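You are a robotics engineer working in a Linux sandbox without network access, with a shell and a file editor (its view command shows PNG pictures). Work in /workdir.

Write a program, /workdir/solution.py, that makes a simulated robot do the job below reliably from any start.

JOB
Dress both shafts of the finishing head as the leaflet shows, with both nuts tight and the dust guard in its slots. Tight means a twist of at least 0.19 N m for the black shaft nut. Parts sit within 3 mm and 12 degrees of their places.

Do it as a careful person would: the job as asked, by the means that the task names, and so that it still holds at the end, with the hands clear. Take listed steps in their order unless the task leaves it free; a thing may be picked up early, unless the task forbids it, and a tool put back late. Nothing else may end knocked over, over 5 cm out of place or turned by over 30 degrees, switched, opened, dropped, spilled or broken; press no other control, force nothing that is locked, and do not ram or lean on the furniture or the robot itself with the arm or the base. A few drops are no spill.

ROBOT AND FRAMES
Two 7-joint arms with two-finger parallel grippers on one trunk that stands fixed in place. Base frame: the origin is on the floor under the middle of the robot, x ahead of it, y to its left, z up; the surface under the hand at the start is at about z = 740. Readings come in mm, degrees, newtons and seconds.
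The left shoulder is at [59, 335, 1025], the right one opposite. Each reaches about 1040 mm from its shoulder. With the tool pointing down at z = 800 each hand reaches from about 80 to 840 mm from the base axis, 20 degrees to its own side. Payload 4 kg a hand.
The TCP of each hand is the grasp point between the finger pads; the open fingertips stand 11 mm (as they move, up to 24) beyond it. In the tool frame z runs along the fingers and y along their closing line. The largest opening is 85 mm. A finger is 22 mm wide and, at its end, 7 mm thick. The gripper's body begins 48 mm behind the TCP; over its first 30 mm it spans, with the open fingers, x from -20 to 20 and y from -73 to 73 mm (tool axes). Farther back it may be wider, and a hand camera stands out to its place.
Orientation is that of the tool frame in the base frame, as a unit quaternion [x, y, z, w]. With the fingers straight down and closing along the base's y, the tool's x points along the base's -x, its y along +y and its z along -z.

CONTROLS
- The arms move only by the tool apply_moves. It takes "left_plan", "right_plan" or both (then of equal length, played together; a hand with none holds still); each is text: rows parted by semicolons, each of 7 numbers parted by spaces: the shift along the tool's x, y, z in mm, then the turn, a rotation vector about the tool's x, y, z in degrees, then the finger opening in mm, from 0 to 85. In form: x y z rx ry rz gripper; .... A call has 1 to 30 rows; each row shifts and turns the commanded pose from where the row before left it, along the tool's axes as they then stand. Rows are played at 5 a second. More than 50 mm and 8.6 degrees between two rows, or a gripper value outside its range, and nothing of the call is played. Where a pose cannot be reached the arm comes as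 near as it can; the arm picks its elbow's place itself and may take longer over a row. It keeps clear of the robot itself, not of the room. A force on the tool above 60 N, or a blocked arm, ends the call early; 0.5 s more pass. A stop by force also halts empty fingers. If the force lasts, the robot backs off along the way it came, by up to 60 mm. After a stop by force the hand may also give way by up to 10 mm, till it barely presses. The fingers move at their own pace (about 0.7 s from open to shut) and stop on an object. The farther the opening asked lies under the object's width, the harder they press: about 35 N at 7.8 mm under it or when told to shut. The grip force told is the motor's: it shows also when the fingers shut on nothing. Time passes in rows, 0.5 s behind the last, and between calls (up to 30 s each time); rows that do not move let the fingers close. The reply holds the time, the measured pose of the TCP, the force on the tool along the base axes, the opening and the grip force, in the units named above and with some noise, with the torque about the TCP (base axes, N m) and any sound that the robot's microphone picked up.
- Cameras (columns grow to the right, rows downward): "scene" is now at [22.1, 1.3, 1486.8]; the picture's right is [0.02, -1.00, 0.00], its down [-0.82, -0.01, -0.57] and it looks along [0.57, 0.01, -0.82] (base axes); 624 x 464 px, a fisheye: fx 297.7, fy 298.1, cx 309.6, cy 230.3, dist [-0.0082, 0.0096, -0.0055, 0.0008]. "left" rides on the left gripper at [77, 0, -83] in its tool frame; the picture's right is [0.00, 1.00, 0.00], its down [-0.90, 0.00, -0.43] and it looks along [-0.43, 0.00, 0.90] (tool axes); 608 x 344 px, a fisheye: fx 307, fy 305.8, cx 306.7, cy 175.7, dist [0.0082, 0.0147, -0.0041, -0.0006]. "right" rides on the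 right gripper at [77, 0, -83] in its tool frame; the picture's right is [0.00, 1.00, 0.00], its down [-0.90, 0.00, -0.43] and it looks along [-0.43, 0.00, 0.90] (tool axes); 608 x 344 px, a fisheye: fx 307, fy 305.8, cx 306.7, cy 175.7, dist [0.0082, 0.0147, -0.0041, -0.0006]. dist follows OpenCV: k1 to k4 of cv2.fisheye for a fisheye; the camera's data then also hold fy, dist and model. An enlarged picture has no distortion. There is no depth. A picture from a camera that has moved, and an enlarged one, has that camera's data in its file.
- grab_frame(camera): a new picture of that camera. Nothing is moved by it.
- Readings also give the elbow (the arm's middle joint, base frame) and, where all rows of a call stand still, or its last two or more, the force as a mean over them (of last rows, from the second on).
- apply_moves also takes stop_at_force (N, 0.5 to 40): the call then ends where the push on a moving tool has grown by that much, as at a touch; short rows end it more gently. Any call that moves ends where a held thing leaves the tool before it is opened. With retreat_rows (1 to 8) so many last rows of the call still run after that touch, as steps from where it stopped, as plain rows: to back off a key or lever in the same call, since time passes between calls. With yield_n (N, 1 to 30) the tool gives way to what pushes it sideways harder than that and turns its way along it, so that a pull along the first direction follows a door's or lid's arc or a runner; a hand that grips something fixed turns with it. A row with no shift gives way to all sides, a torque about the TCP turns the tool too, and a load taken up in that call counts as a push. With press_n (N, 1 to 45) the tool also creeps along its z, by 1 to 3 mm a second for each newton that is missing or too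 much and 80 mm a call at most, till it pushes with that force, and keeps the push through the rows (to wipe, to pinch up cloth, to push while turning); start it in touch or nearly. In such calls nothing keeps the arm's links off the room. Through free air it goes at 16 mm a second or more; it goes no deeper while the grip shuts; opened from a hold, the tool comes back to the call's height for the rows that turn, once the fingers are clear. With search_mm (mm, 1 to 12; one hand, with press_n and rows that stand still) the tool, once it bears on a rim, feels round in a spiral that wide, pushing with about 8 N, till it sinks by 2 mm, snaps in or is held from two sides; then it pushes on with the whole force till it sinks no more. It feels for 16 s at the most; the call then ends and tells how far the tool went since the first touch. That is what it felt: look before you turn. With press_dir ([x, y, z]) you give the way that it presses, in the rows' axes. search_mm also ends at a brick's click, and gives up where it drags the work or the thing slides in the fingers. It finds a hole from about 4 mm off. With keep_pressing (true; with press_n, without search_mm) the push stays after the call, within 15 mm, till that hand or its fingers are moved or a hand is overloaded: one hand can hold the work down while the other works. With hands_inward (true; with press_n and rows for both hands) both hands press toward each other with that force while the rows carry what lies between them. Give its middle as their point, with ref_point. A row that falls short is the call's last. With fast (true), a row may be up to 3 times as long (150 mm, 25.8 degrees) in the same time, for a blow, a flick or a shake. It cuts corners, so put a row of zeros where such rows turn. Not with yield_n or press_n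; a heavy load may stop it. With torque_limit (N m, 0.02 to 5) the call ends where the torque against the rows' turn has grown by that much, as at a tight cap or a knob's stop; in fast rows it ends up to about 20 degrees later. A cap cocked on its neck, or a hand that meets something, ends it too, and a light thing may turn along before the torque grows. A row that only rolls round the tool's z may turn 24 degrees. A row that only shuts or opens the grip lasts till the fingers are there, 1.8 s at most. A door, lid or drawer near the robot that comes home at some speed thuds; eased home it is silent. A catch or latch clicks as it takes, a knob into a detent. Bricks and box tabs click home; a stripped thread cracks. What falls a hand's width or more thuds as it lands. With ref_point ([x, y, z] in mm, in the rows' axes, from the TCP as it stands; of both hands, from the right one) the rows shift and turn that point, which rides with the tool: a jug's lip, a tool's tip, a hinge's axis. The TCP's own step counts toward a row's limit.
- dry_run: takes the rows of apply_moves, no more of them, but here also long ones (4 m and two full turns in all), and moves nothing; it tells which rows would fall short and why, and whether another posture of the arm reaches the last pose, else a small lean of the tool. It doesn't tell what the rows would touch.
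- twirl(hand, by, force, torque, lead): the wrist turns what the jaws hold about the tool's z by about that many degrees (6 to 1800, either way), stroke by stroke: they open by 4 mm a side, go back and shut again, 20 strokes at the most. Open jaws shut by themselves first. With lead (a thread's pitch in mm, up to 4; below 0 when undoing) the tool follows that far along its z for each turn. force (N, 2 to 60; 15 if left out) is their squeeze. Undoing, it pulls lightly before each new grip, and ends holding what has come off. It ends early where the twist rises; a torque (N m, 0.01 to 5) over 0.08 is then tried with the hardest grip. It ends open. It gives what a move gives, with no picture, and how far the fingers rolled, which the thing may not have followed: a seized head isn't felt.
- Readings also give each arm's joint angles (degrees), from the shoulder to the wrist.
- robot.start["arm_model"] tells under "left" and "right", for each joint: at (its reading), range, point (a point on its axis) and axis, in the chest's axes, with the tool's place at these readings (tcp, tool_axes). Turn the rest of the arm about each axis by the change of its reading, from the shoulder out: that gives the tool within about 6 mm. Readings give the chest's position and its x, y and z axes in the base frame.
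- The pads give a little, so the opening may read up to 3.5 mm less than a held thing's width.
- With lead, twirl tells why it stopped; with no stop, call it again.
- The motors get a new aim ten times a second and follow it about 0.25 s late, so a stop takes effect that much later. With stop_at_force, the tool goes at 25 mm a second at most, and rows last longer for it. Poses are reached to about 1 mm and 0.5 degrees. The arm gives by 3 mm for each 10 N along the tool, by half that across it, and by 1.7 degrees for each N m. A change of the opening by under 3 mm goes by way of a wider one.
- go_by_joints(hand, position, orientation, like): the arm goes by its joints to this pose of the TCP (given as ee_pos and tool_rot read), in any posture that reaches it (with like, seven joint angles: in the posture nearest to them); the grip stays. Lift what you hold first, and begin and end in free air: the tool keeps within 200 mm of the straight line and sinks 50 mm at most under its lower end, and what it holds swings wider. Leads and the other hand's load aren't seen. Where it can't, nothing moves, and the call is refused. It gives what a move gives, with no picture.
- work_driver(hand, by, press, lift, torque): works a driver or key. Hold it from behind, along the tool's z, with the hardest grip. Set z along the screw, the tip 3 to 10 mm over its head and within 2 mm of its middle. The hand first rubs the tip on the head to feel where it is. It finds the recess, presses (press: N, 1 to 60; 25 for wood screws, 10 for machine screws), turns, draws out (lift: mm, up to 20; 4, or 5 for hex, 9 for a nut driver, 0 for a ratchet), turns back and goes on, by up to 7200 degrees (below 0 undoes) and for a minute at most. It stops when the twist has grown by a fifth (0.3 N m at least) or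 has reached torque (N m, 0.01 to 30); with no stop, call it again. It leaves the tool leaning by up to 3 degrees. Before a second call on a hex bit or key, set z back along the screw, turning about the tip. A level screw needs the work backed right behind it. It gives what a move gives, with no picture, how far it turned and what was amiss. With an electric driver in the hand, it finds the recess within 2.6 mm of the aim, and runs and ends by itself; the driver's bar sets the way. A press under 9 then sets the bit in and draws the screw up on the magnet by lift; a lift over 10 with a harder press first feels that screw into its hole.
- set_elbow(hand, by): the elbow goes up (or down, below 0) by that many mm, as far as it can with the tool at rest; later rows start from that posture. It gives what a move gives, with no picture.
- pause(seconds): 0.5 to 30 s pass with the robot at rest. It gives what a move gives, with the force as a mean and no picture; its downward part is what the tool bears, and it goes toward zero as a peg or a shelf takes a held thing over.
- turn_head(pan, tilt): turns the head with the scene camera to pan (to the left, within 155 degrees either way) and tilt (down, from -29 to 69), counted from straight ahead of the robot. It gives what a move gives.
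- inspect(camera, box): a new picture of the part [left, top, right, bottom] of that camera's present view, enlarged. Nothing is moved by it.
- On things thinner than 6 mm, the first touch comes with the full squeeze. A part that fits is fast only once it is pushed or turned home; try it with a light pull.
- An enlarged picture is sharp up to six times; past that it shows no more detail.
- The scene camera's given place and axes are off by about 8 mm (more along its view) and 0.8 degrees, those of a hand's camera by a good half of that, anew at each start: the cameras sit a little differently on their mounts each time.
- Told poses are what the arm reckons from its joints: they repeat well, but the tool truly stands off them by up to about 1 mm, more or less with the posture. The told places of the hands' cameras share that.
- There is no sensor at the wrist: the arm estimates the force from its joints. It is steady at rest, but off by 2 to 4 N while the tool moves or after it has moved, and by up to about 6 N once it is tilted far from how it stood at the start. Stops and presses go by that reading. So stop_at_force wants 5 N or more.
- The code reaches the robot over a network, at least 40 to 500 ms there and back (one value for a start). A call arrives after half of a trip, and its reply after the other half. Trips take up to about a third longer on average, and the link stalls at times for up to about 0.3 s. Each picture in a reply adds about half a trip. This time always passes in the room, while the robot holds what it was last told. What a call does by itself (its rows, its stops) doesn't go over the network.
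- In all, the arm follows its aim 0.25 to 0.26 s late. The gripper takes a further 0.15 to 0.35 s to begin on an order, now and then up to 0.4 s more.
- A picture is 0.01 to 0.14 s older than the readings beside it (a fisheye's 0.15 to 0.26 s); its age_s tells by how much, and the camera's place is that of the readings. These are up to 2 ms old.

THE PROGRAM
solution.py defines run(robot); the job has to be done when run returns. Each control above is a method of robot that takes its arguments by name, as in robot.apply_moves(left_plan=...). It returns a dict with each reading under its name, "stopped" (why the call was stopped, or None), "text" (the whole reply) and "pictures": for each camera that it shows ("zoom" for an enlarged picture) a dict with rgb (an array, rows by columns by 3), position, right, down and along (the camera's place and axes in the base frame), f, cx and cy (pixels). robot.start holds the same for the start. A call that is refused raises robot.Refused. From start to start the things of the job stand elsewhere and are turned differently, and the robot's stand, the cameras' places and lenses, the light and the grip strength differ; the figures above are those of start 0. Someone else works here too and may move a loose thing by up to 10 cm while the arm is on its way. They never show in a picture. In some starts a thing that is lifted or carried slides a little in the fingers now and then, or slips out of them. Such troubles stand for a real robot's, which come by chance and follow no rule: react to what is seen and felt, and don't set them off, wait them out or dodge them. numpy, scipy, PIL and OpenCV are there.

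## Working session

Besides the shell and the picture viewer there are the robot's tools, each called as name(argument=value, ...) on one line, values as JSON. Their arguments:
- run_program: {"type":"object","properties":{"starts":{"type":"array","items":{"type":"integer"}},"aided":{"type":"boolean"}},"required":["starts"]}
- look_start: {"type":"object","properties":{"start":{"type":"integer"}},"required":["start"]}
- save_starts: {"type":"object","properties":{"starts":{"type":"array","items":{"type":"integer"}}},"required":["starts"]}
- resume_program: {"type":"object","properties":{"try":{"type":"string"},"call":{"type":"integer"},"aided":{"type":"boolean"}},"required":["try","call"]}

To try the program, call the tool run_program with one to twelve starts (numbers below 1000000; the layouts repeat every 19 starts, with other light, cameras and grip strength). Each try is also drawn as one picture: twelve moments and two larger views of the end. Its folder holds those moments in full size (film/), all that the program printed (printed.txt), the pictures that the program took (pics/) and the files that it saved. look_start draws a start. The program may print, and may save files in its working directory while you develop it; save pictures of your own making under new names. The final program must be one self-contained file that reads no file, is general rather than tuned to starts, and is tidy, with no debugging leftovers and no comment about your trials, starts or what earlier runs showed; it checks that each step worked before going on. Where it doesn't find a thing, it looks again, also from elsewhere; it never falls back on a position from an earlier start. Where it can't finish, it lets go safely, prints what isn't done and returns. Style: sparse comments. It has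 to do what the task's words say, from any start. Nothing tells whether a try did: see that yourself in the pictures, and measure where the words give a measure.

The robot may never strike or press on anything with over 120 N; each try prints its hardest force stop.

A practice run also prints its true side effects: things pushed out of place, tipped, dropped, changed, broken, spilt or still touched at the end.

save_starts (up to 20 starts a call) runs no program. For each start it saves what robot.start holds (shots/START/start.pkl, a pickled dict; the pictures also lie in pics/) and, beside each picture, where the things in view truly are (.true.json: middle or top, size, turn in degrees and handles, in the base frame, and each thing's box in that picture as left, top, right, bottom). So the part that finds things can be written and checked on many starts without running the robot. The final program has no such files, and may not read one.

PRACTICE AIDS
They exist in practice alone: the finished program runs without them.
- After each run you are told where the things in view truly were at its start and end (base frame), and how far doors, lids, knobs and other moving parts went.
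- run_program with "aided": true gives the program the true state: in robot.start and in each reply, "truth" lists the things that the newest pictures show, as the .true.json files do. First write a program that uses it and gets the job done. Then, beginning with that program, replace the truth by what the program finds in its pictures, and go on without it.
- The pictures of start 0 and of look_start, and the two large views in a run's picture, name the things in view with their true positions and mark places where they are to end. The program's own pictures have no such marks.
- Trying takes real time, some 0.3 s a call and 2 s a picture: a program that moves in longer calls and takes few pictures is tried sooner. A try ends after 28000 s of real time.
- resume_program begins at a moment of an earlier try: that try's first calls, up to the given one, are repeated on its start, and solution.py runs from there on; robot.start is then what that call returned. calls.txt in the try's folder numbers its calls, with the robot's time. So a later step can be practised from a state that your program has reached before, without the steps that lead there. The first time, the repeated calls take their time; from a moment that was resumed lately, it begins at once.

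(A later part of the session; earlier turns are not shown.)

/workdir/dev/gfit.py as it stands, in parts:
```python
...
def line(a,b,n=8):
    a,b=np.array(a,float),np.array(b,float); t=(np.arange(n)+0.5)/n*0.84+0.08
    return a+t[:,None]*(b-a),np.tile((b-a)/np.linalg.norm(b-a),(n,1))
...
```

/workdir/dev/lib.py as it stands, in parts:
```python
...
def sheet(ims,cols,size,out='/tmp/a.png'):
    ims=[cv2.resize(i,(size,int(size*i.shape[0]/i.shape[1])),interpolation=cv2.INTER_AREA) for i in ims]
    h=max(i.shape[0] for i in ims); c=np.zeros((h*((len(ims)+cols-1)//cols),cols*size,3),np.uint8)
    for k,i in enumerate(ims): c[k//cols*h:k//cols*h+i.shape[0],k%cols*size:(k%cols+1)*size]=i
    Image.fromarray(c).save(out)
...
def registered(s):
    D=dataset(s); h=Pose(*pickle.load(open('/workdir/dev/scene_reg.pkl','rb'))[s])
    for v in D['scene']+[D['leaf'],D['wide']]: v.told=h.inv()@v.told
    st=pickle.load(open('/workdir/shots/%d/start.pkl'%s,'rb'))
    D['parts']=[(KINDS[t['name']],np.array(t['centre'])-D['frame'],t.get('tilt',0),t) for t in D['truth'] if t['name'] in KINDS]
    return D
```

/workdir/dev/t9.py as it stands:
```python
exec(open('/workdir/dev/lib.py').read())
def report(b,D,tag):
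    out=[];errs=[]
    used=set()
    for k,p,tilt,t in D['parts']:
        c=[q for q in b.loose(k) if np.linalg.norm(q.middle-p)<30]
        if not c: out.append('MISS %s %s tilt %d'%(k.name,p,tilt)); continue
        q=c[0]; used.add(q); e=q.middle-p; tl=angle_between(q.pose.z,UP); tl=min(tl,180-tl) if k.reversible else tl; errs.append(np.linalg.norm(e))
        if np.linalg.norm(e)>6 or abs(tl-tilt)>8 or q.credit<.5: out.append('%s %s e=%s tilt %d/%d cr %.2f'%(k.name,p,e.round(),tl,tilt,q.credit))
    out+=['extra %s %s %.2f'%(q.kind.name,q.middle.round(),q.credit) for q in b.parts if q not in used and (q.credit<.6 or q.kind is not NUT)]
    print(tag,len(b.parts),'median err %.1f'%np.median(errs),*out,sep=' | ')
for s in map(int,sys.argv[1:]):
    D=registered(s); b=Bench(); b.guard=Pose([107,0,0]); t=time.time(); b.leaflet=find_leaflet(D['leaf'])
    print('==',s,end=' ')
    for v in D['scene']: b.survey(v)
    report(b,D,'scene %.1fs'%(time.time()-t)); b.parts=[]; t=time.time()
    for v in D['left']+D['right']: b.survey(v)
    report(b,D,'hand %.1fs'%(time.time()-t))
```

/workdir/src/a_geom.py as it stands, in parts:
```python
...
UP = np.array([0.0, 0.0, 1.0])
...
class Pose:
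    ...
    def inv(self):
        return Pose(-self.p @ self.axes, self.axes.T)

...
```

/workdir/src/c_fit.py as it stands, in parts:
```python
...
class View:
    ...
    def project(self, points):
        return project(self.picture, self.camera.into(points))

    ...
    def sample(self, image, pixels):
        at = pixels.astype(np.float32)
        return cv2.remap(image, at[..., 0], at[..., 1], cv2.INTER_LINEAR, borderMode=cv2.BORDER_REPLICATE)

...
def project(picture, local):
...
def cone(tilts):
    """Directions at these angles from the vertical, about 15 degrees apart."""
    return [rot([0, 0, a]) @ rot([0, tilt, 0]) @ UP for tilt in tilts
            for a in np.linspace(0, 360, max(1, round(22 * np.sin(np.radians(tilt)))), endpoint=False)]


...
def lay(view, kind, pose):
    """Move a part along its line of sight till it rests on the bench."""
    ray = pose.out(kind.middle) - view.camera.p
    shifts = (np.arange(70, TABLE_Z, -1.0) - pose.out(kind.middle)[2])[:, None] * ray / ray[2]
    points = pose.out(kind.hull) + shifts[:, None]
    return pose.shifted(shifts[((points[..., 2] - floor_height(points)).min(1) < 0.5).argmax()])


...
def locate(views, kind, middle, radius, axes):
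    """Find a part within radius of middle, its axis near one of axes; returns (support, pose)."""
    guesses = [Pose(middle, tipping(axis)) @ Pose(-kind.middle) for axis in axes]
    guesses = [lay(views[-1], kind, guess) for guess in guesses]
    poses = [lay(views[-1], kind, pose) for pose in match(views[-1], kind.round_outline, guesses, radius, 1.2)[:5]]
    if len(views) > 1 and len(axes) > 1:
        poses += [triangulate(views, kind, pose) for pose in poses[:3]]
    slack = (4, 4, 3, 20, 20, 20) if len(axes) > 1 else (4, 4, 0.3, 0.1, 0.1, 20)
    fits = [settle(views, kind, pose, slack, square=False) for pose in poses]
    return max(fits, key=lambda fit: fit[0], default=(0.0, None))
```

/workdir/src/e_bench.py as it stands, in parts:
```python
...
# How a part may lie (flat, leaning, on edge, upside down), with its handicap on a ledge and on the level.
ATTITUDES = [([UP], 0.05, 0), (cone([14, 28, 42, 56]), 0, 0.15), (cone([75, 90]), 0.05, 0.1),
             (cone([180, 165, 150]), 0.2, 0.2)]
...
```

View /tmp/a.png

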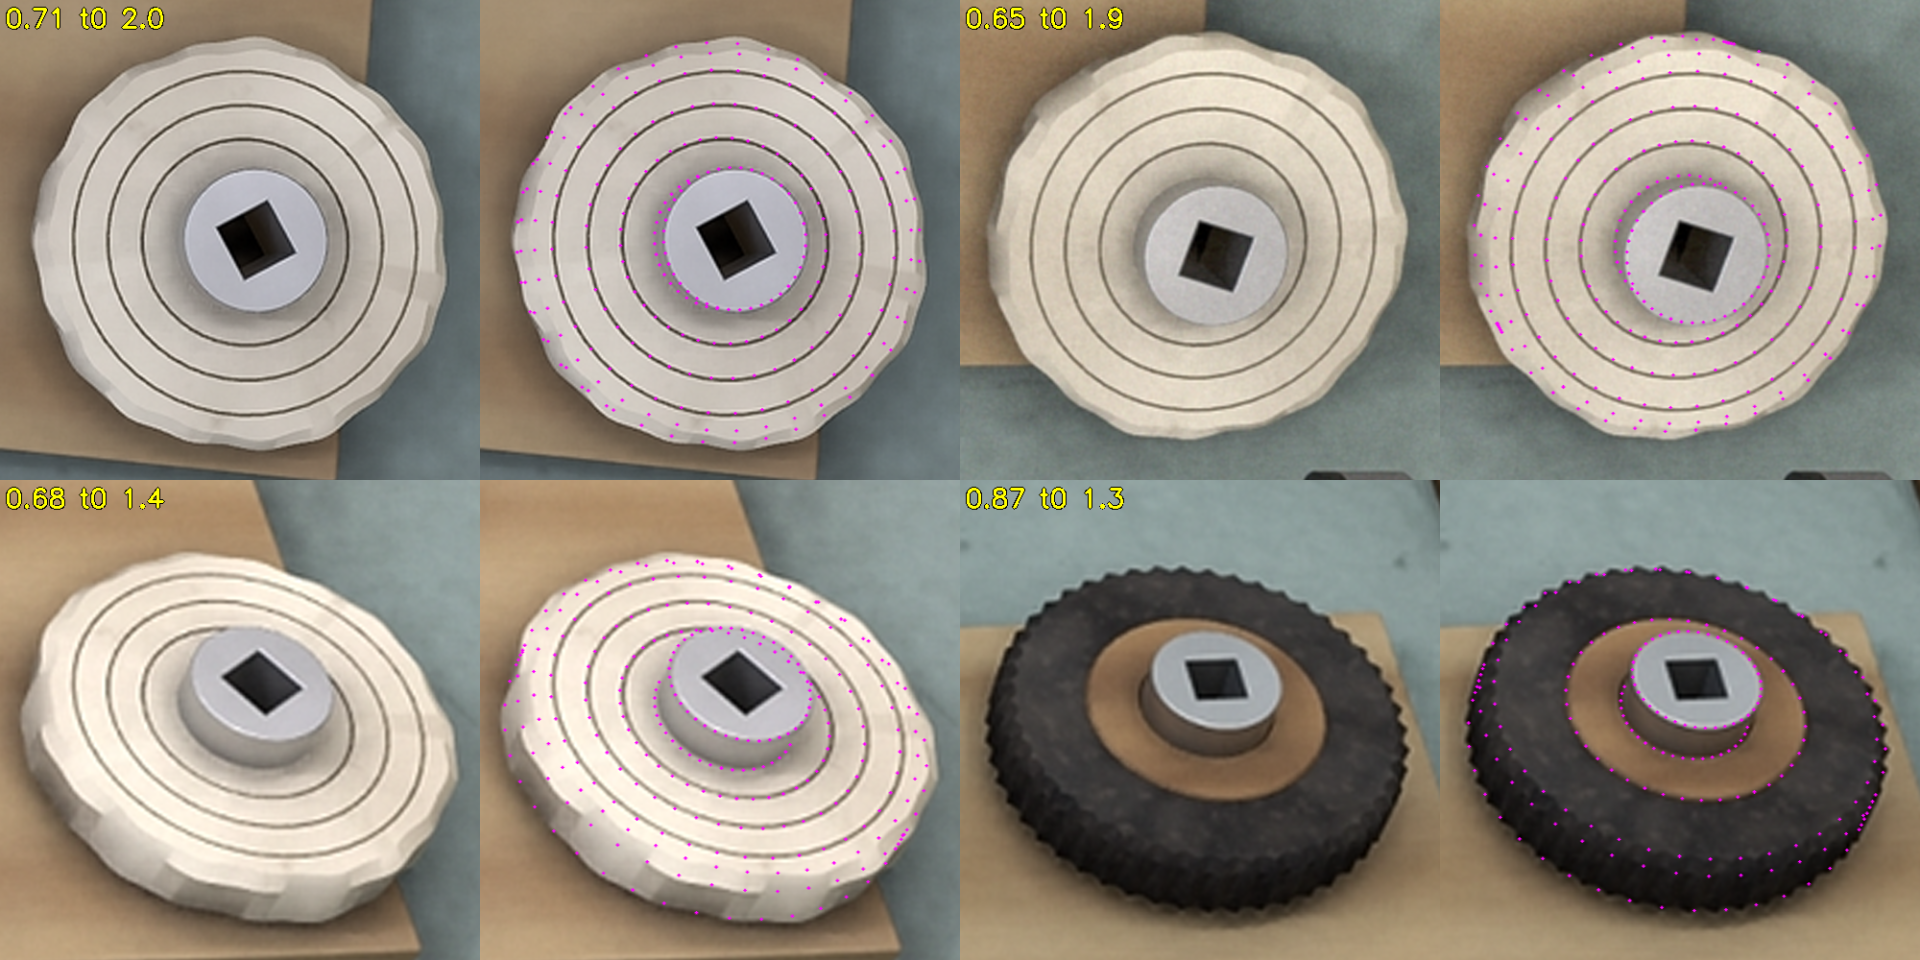

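```bash
cd /workdir; python3 - <<'E'
p='src/c_fit.py'; s=open(p).read()
s=s.replace("""    return max(fits, key=lambda fit: fit[0], default=(0.0, None))""","""    fit, pose = max(fits, key=lambda fit: fit[0], default=(0.0, None))
    return fit, lay(views[0], kind, pose) if pose and len(views) == 1 else pose""")
open(p,'w').write(s)
p='src/e_bench.py'; s=open(p).read()
s=s.replace("(cone([14, 28, 42, 56]), 0, 0.15)","(cone([14, 28, 42, 56]), 0, 0.2)")
s=s.replace("[UP], 0.05, 0)","[UP], 0.03, 0)")
open(p,'w').write(s)
E
(python3 dev/t9.py 0 1 2 3 4 5 > /tmp/o1 &  python3 dev/t9.py 6 7 8 9 10 > /tmp/o2; wait); cat /tmp/o1 /tmp/o2; ls runs/*/pics | head -50; ls pics | head -30
```

```text
== 0 scene 12.8s | 16 | median err 1.0 | steel flange [-176.  -22.   -1.] e=[-1.  0.  3.] tilt 31/21 cr 0.76 | steel flange [-178.  206.   -2.] e=[-1.  1.  4.] tilt 31/20 cr 0.70 | white cloth mop [ 199. -115.    1.] e=[ 0. -1.  0.] tilt 0/0 cr 0.43 | orange spacer [ 154. -318.    1.] e=[-13.   5.  11.] tilt 25/90 cr 0.52
hand 20.4s | 16 | median err 1.0
== 1 scene 13.0s | 16 | median err 0.4 | orange spacer [ 192. -111.   -8.] e=[0. 0. 0.] tilt 0/0 cr 0.47
hand 19.0s | 15 | median err 1.8 | steel flange [-133.  197.    4.] e=[0. 0. 4.] tilt 9/0 cr 0.67 | MISS white cloth mop [-115. -387.   10.] tilt 11
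== 2 scene 16.1s | 16 | median err 0.7
hand 28.9s | 16 | median err 1.0 | orange spacer [ 122. -165.    6.] e=[-0. -0.  3.] tilt 10/0 cr 0.74
== 3 scene 9.0s | 16 | median err 0.6
hand 22.9s | 16 | median err 0.4
== 4 scene 8.9s | 15 | median err 1.0 | orange spacer [ 166. -184.   -8.] e=[-15.   4.  14.] tilt 1/0 cr 0.78 | MISS orange spacer [164. -93.  -8.] tilt 0
hand 19.8s | 15 | median err 0.3 | MISS white cloth mop [-125. -384.   10.] tilt 12
== 5 scene 12.9s | 16 | median err 0.5 | extra black shaft nut [ 116. -242.   16.] 0.40
hand 25.3s | 16 | median err 0.6
== 6 scene 13.0s | 16 | median err 0.5 | steel flange [-177.  -46.   -1.] e=[-1. -0.  2.] tilt 29/20 cr 0.75 | steel flange [-177.   41.   -2.] e=[-1. -0.  3.] tilt 28/20 cr 0.77
hand 26.3s | 16 | median err 0.6
== 7 scene 13.3s | 16 | median err 1.0
hand 27.7s | 15 | median err 0.6 | MISS white cloth mop [-147. -367.   14.] tilt 16
== 8 scene 11.3s | 15 | median err 0.5
hand 24.8s | 15 | median err 0.9
== 9 scene 10.3s | 16 | median err 0.6
hand 25.3s | 16 | median err 1.0
== 10 scene 10.6s | 16 | median err 0.3
hand 23.9s | 16 | median err 1.0
runs/002_start1/pics:
000_left.json
000_left.png
000_right.json
000_right.png
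000_scene.json
000_scene.png

runs/003_start0/pics:
000_left.json
000_left.png
000_right.json
000_right.png
000_scene.json
000_scene.png
001_zoom.json
001_zoom.png
002_zoom.json
002_zoom.png
003_zoom.json
003_zoom.png

runs/004_start0/pics:
000_left.json
000_left.png
000_right.json
000_right.png
000_scene.json
000_scene.png
002_left.json
002_left.png
003_zoom.json
003_zoom.png
004_zoom.json
004_zoom.png
005_zoom.json
005_zoom.png
009_right.json
009_right.png
010_zoom.json
010_zoom.png
013_right.json
013_right.png
014_zoom.json
014_zoom.png
018_right.json
018_right.png
019_zoom.json
019_zoom.png
```

```bash
cd /workdir; cat > dev/t14.py <<'E'
exec(open('/workdir/dev/lib.py').read())
D=registered(3); ims=[D['left'][0].rgb,D['left_cal'][4].rgb,D['right_cal'][3].rgb,D['scene'][1].rgb,D['leaf'].rgb,D['right'][0].rgb]
print([i.shape for i in ims])
sheet(ims,3,660)
E
python3 dev/t14.py
```

```text
[(608, 608, 3), (608, 608, 3), (608, 608, 3), (624, 624, 3), (624, 624, 3), (608, 608, 3)]
```

View /tmp/a.png

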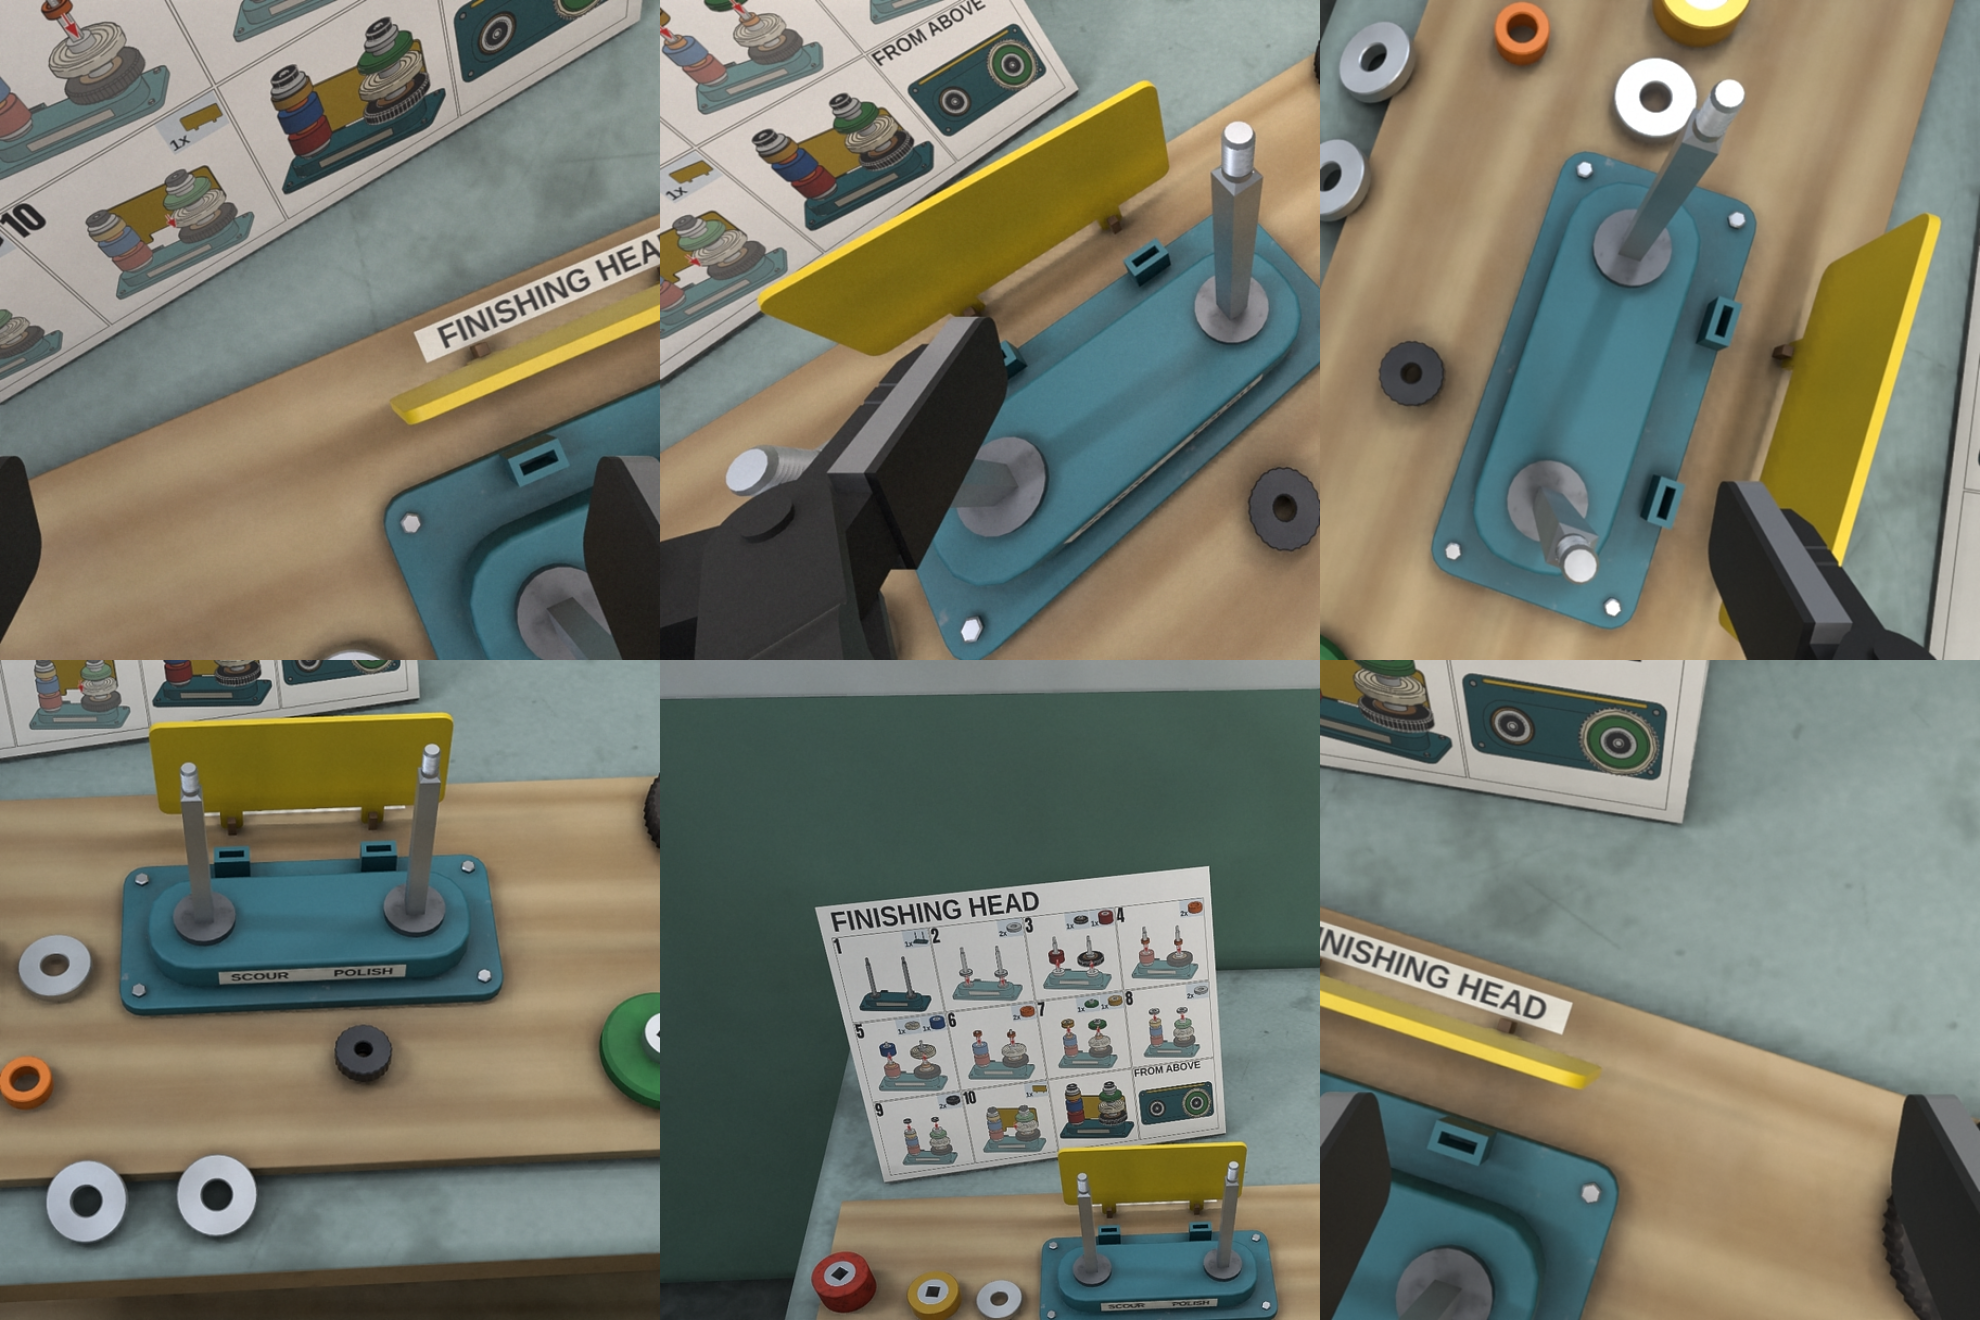

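```bash
cd /workdir; cat > dev/t15.py <<'E'
exec(open('/workdir/dev/lib.py').read())
ims=[]
for s,key,i in((3,'scene',1),(5,'scene',1),(3,'left_cal',4),(5,'right_cal',4)):
    D=registered(s); v=D[key][i]
    if 'cal' in key: v.told=Pose(*D[key[:-4]+'_head']).inv()@v.told
    ys=np.arange(110,-110,-.25); zs=np.arange(115,-10,-.25)
    P=np.stack([np.full((len(zs),len(ys)),104.7),*np.meshgrid(ys,zs)],-1)
    im=v.sample(v.rgb,v.project(P))
    for z in range(0,111,10): cv2.line(im,(0,(115-z)*4),(879,(115-z)*4),(255,0,0) if z%50 else (0,0,255),1) if z<30 or z>90 else None
    for y in (-100,-60,-50,-40,40,50,60,100): cv2.line(im,((110-y)*4,0),((110-y)*4,499),(255,0,0),1)
    ims.append(im)
sheet(ims,2,880)
E
python3 dev/t15.py
```

```text
Traceback (most recent call last):
  File "/workdir/dev/t15.py", line 4, in <module>
    D=registered(s); v=D[key][i]
                       ~~~~~~^^^
IndexError: list index out of range
```

View /tmp/a.png

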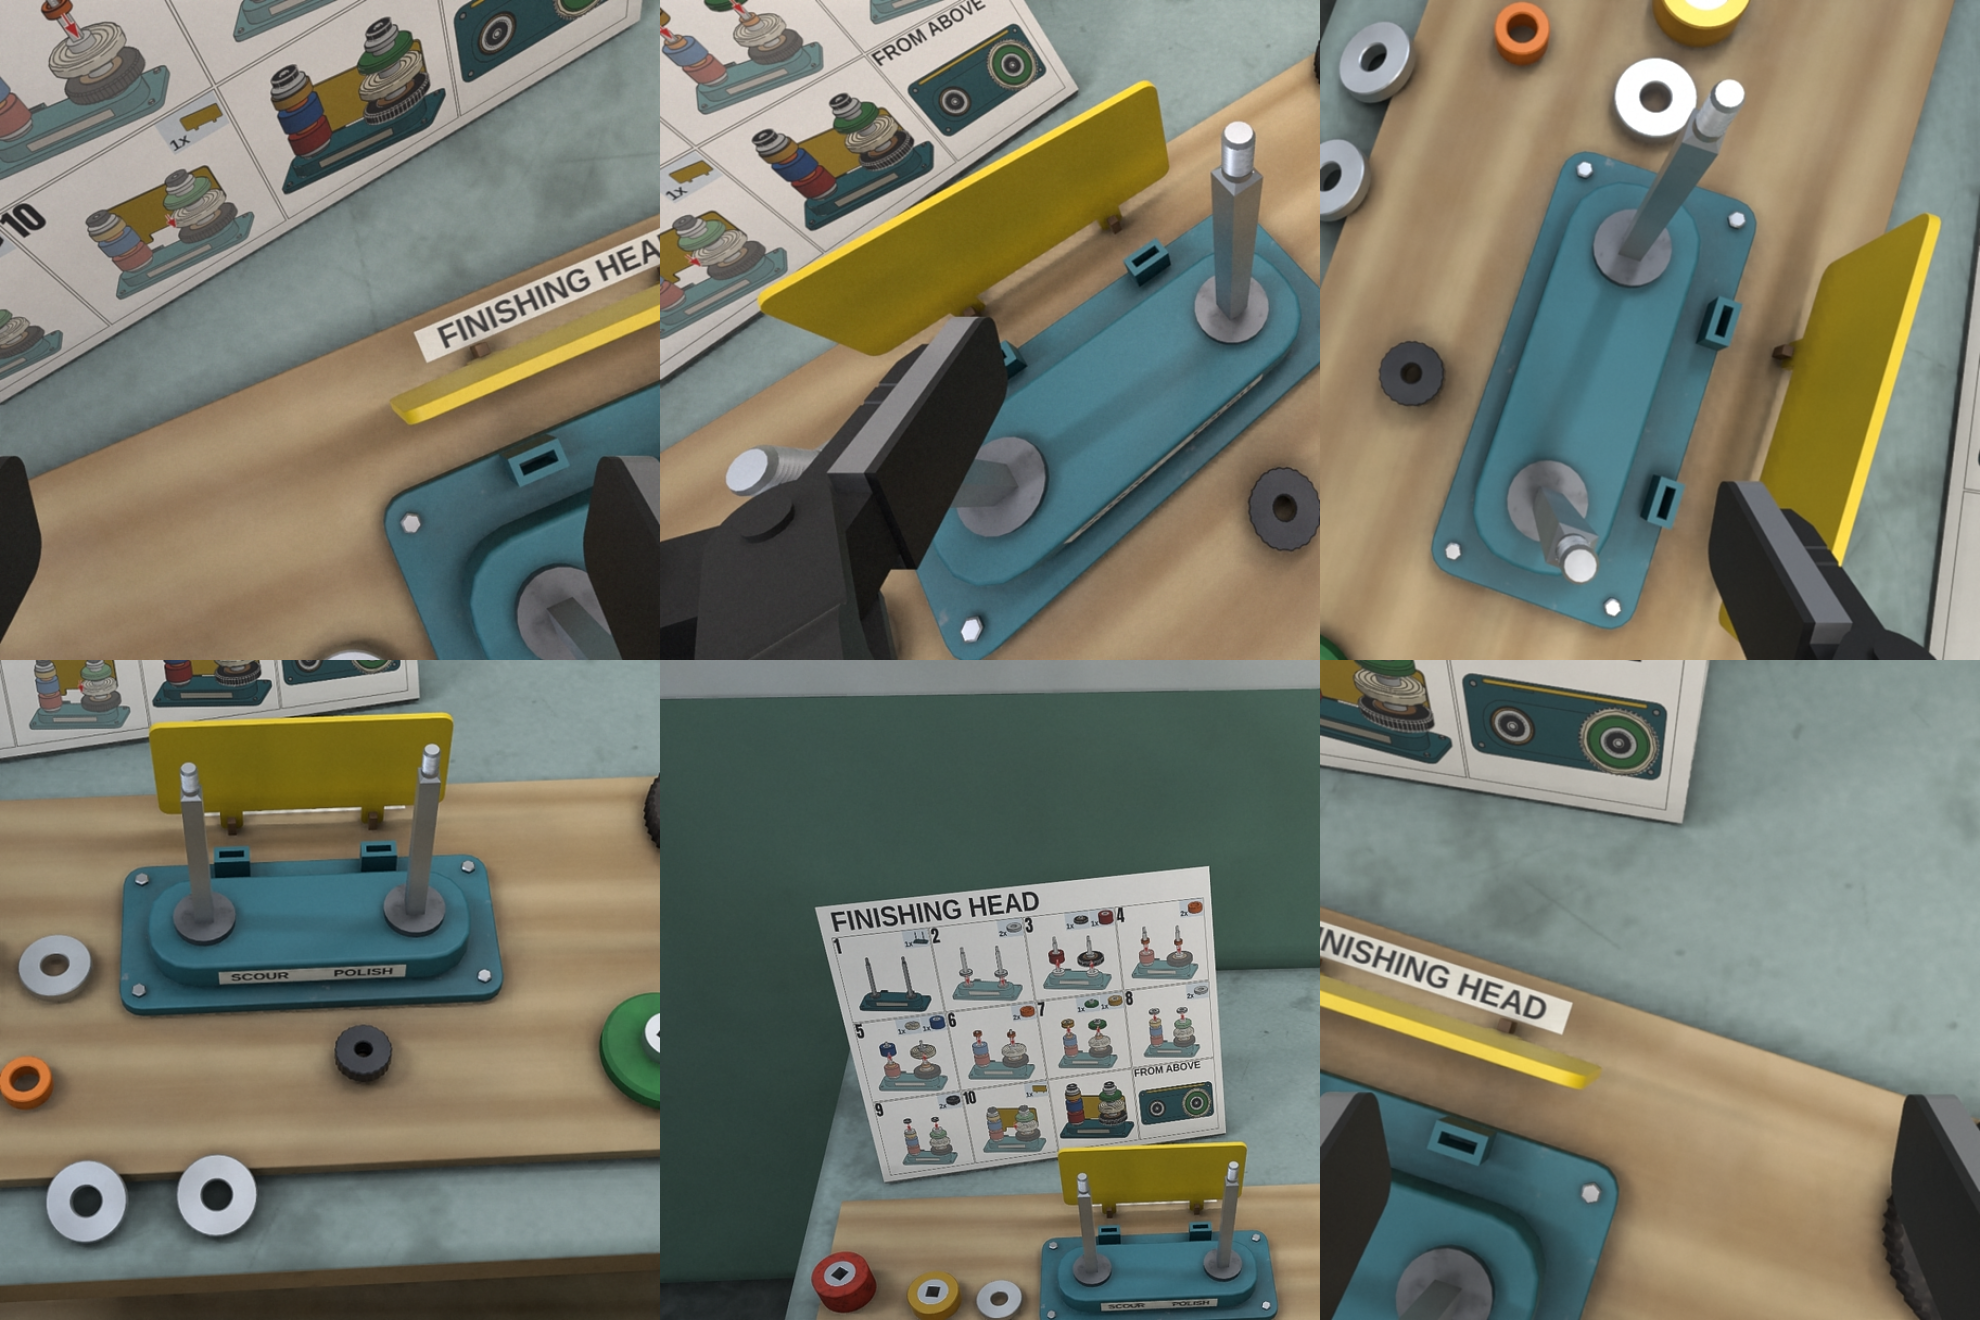

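```bash
cd /workdir; sed -i "s/(5,'right_cal',4)/(2,'right_cal',-1)/" dev/t15.py; python3 dev/t15.py && echo ok
```

```text
ok
```

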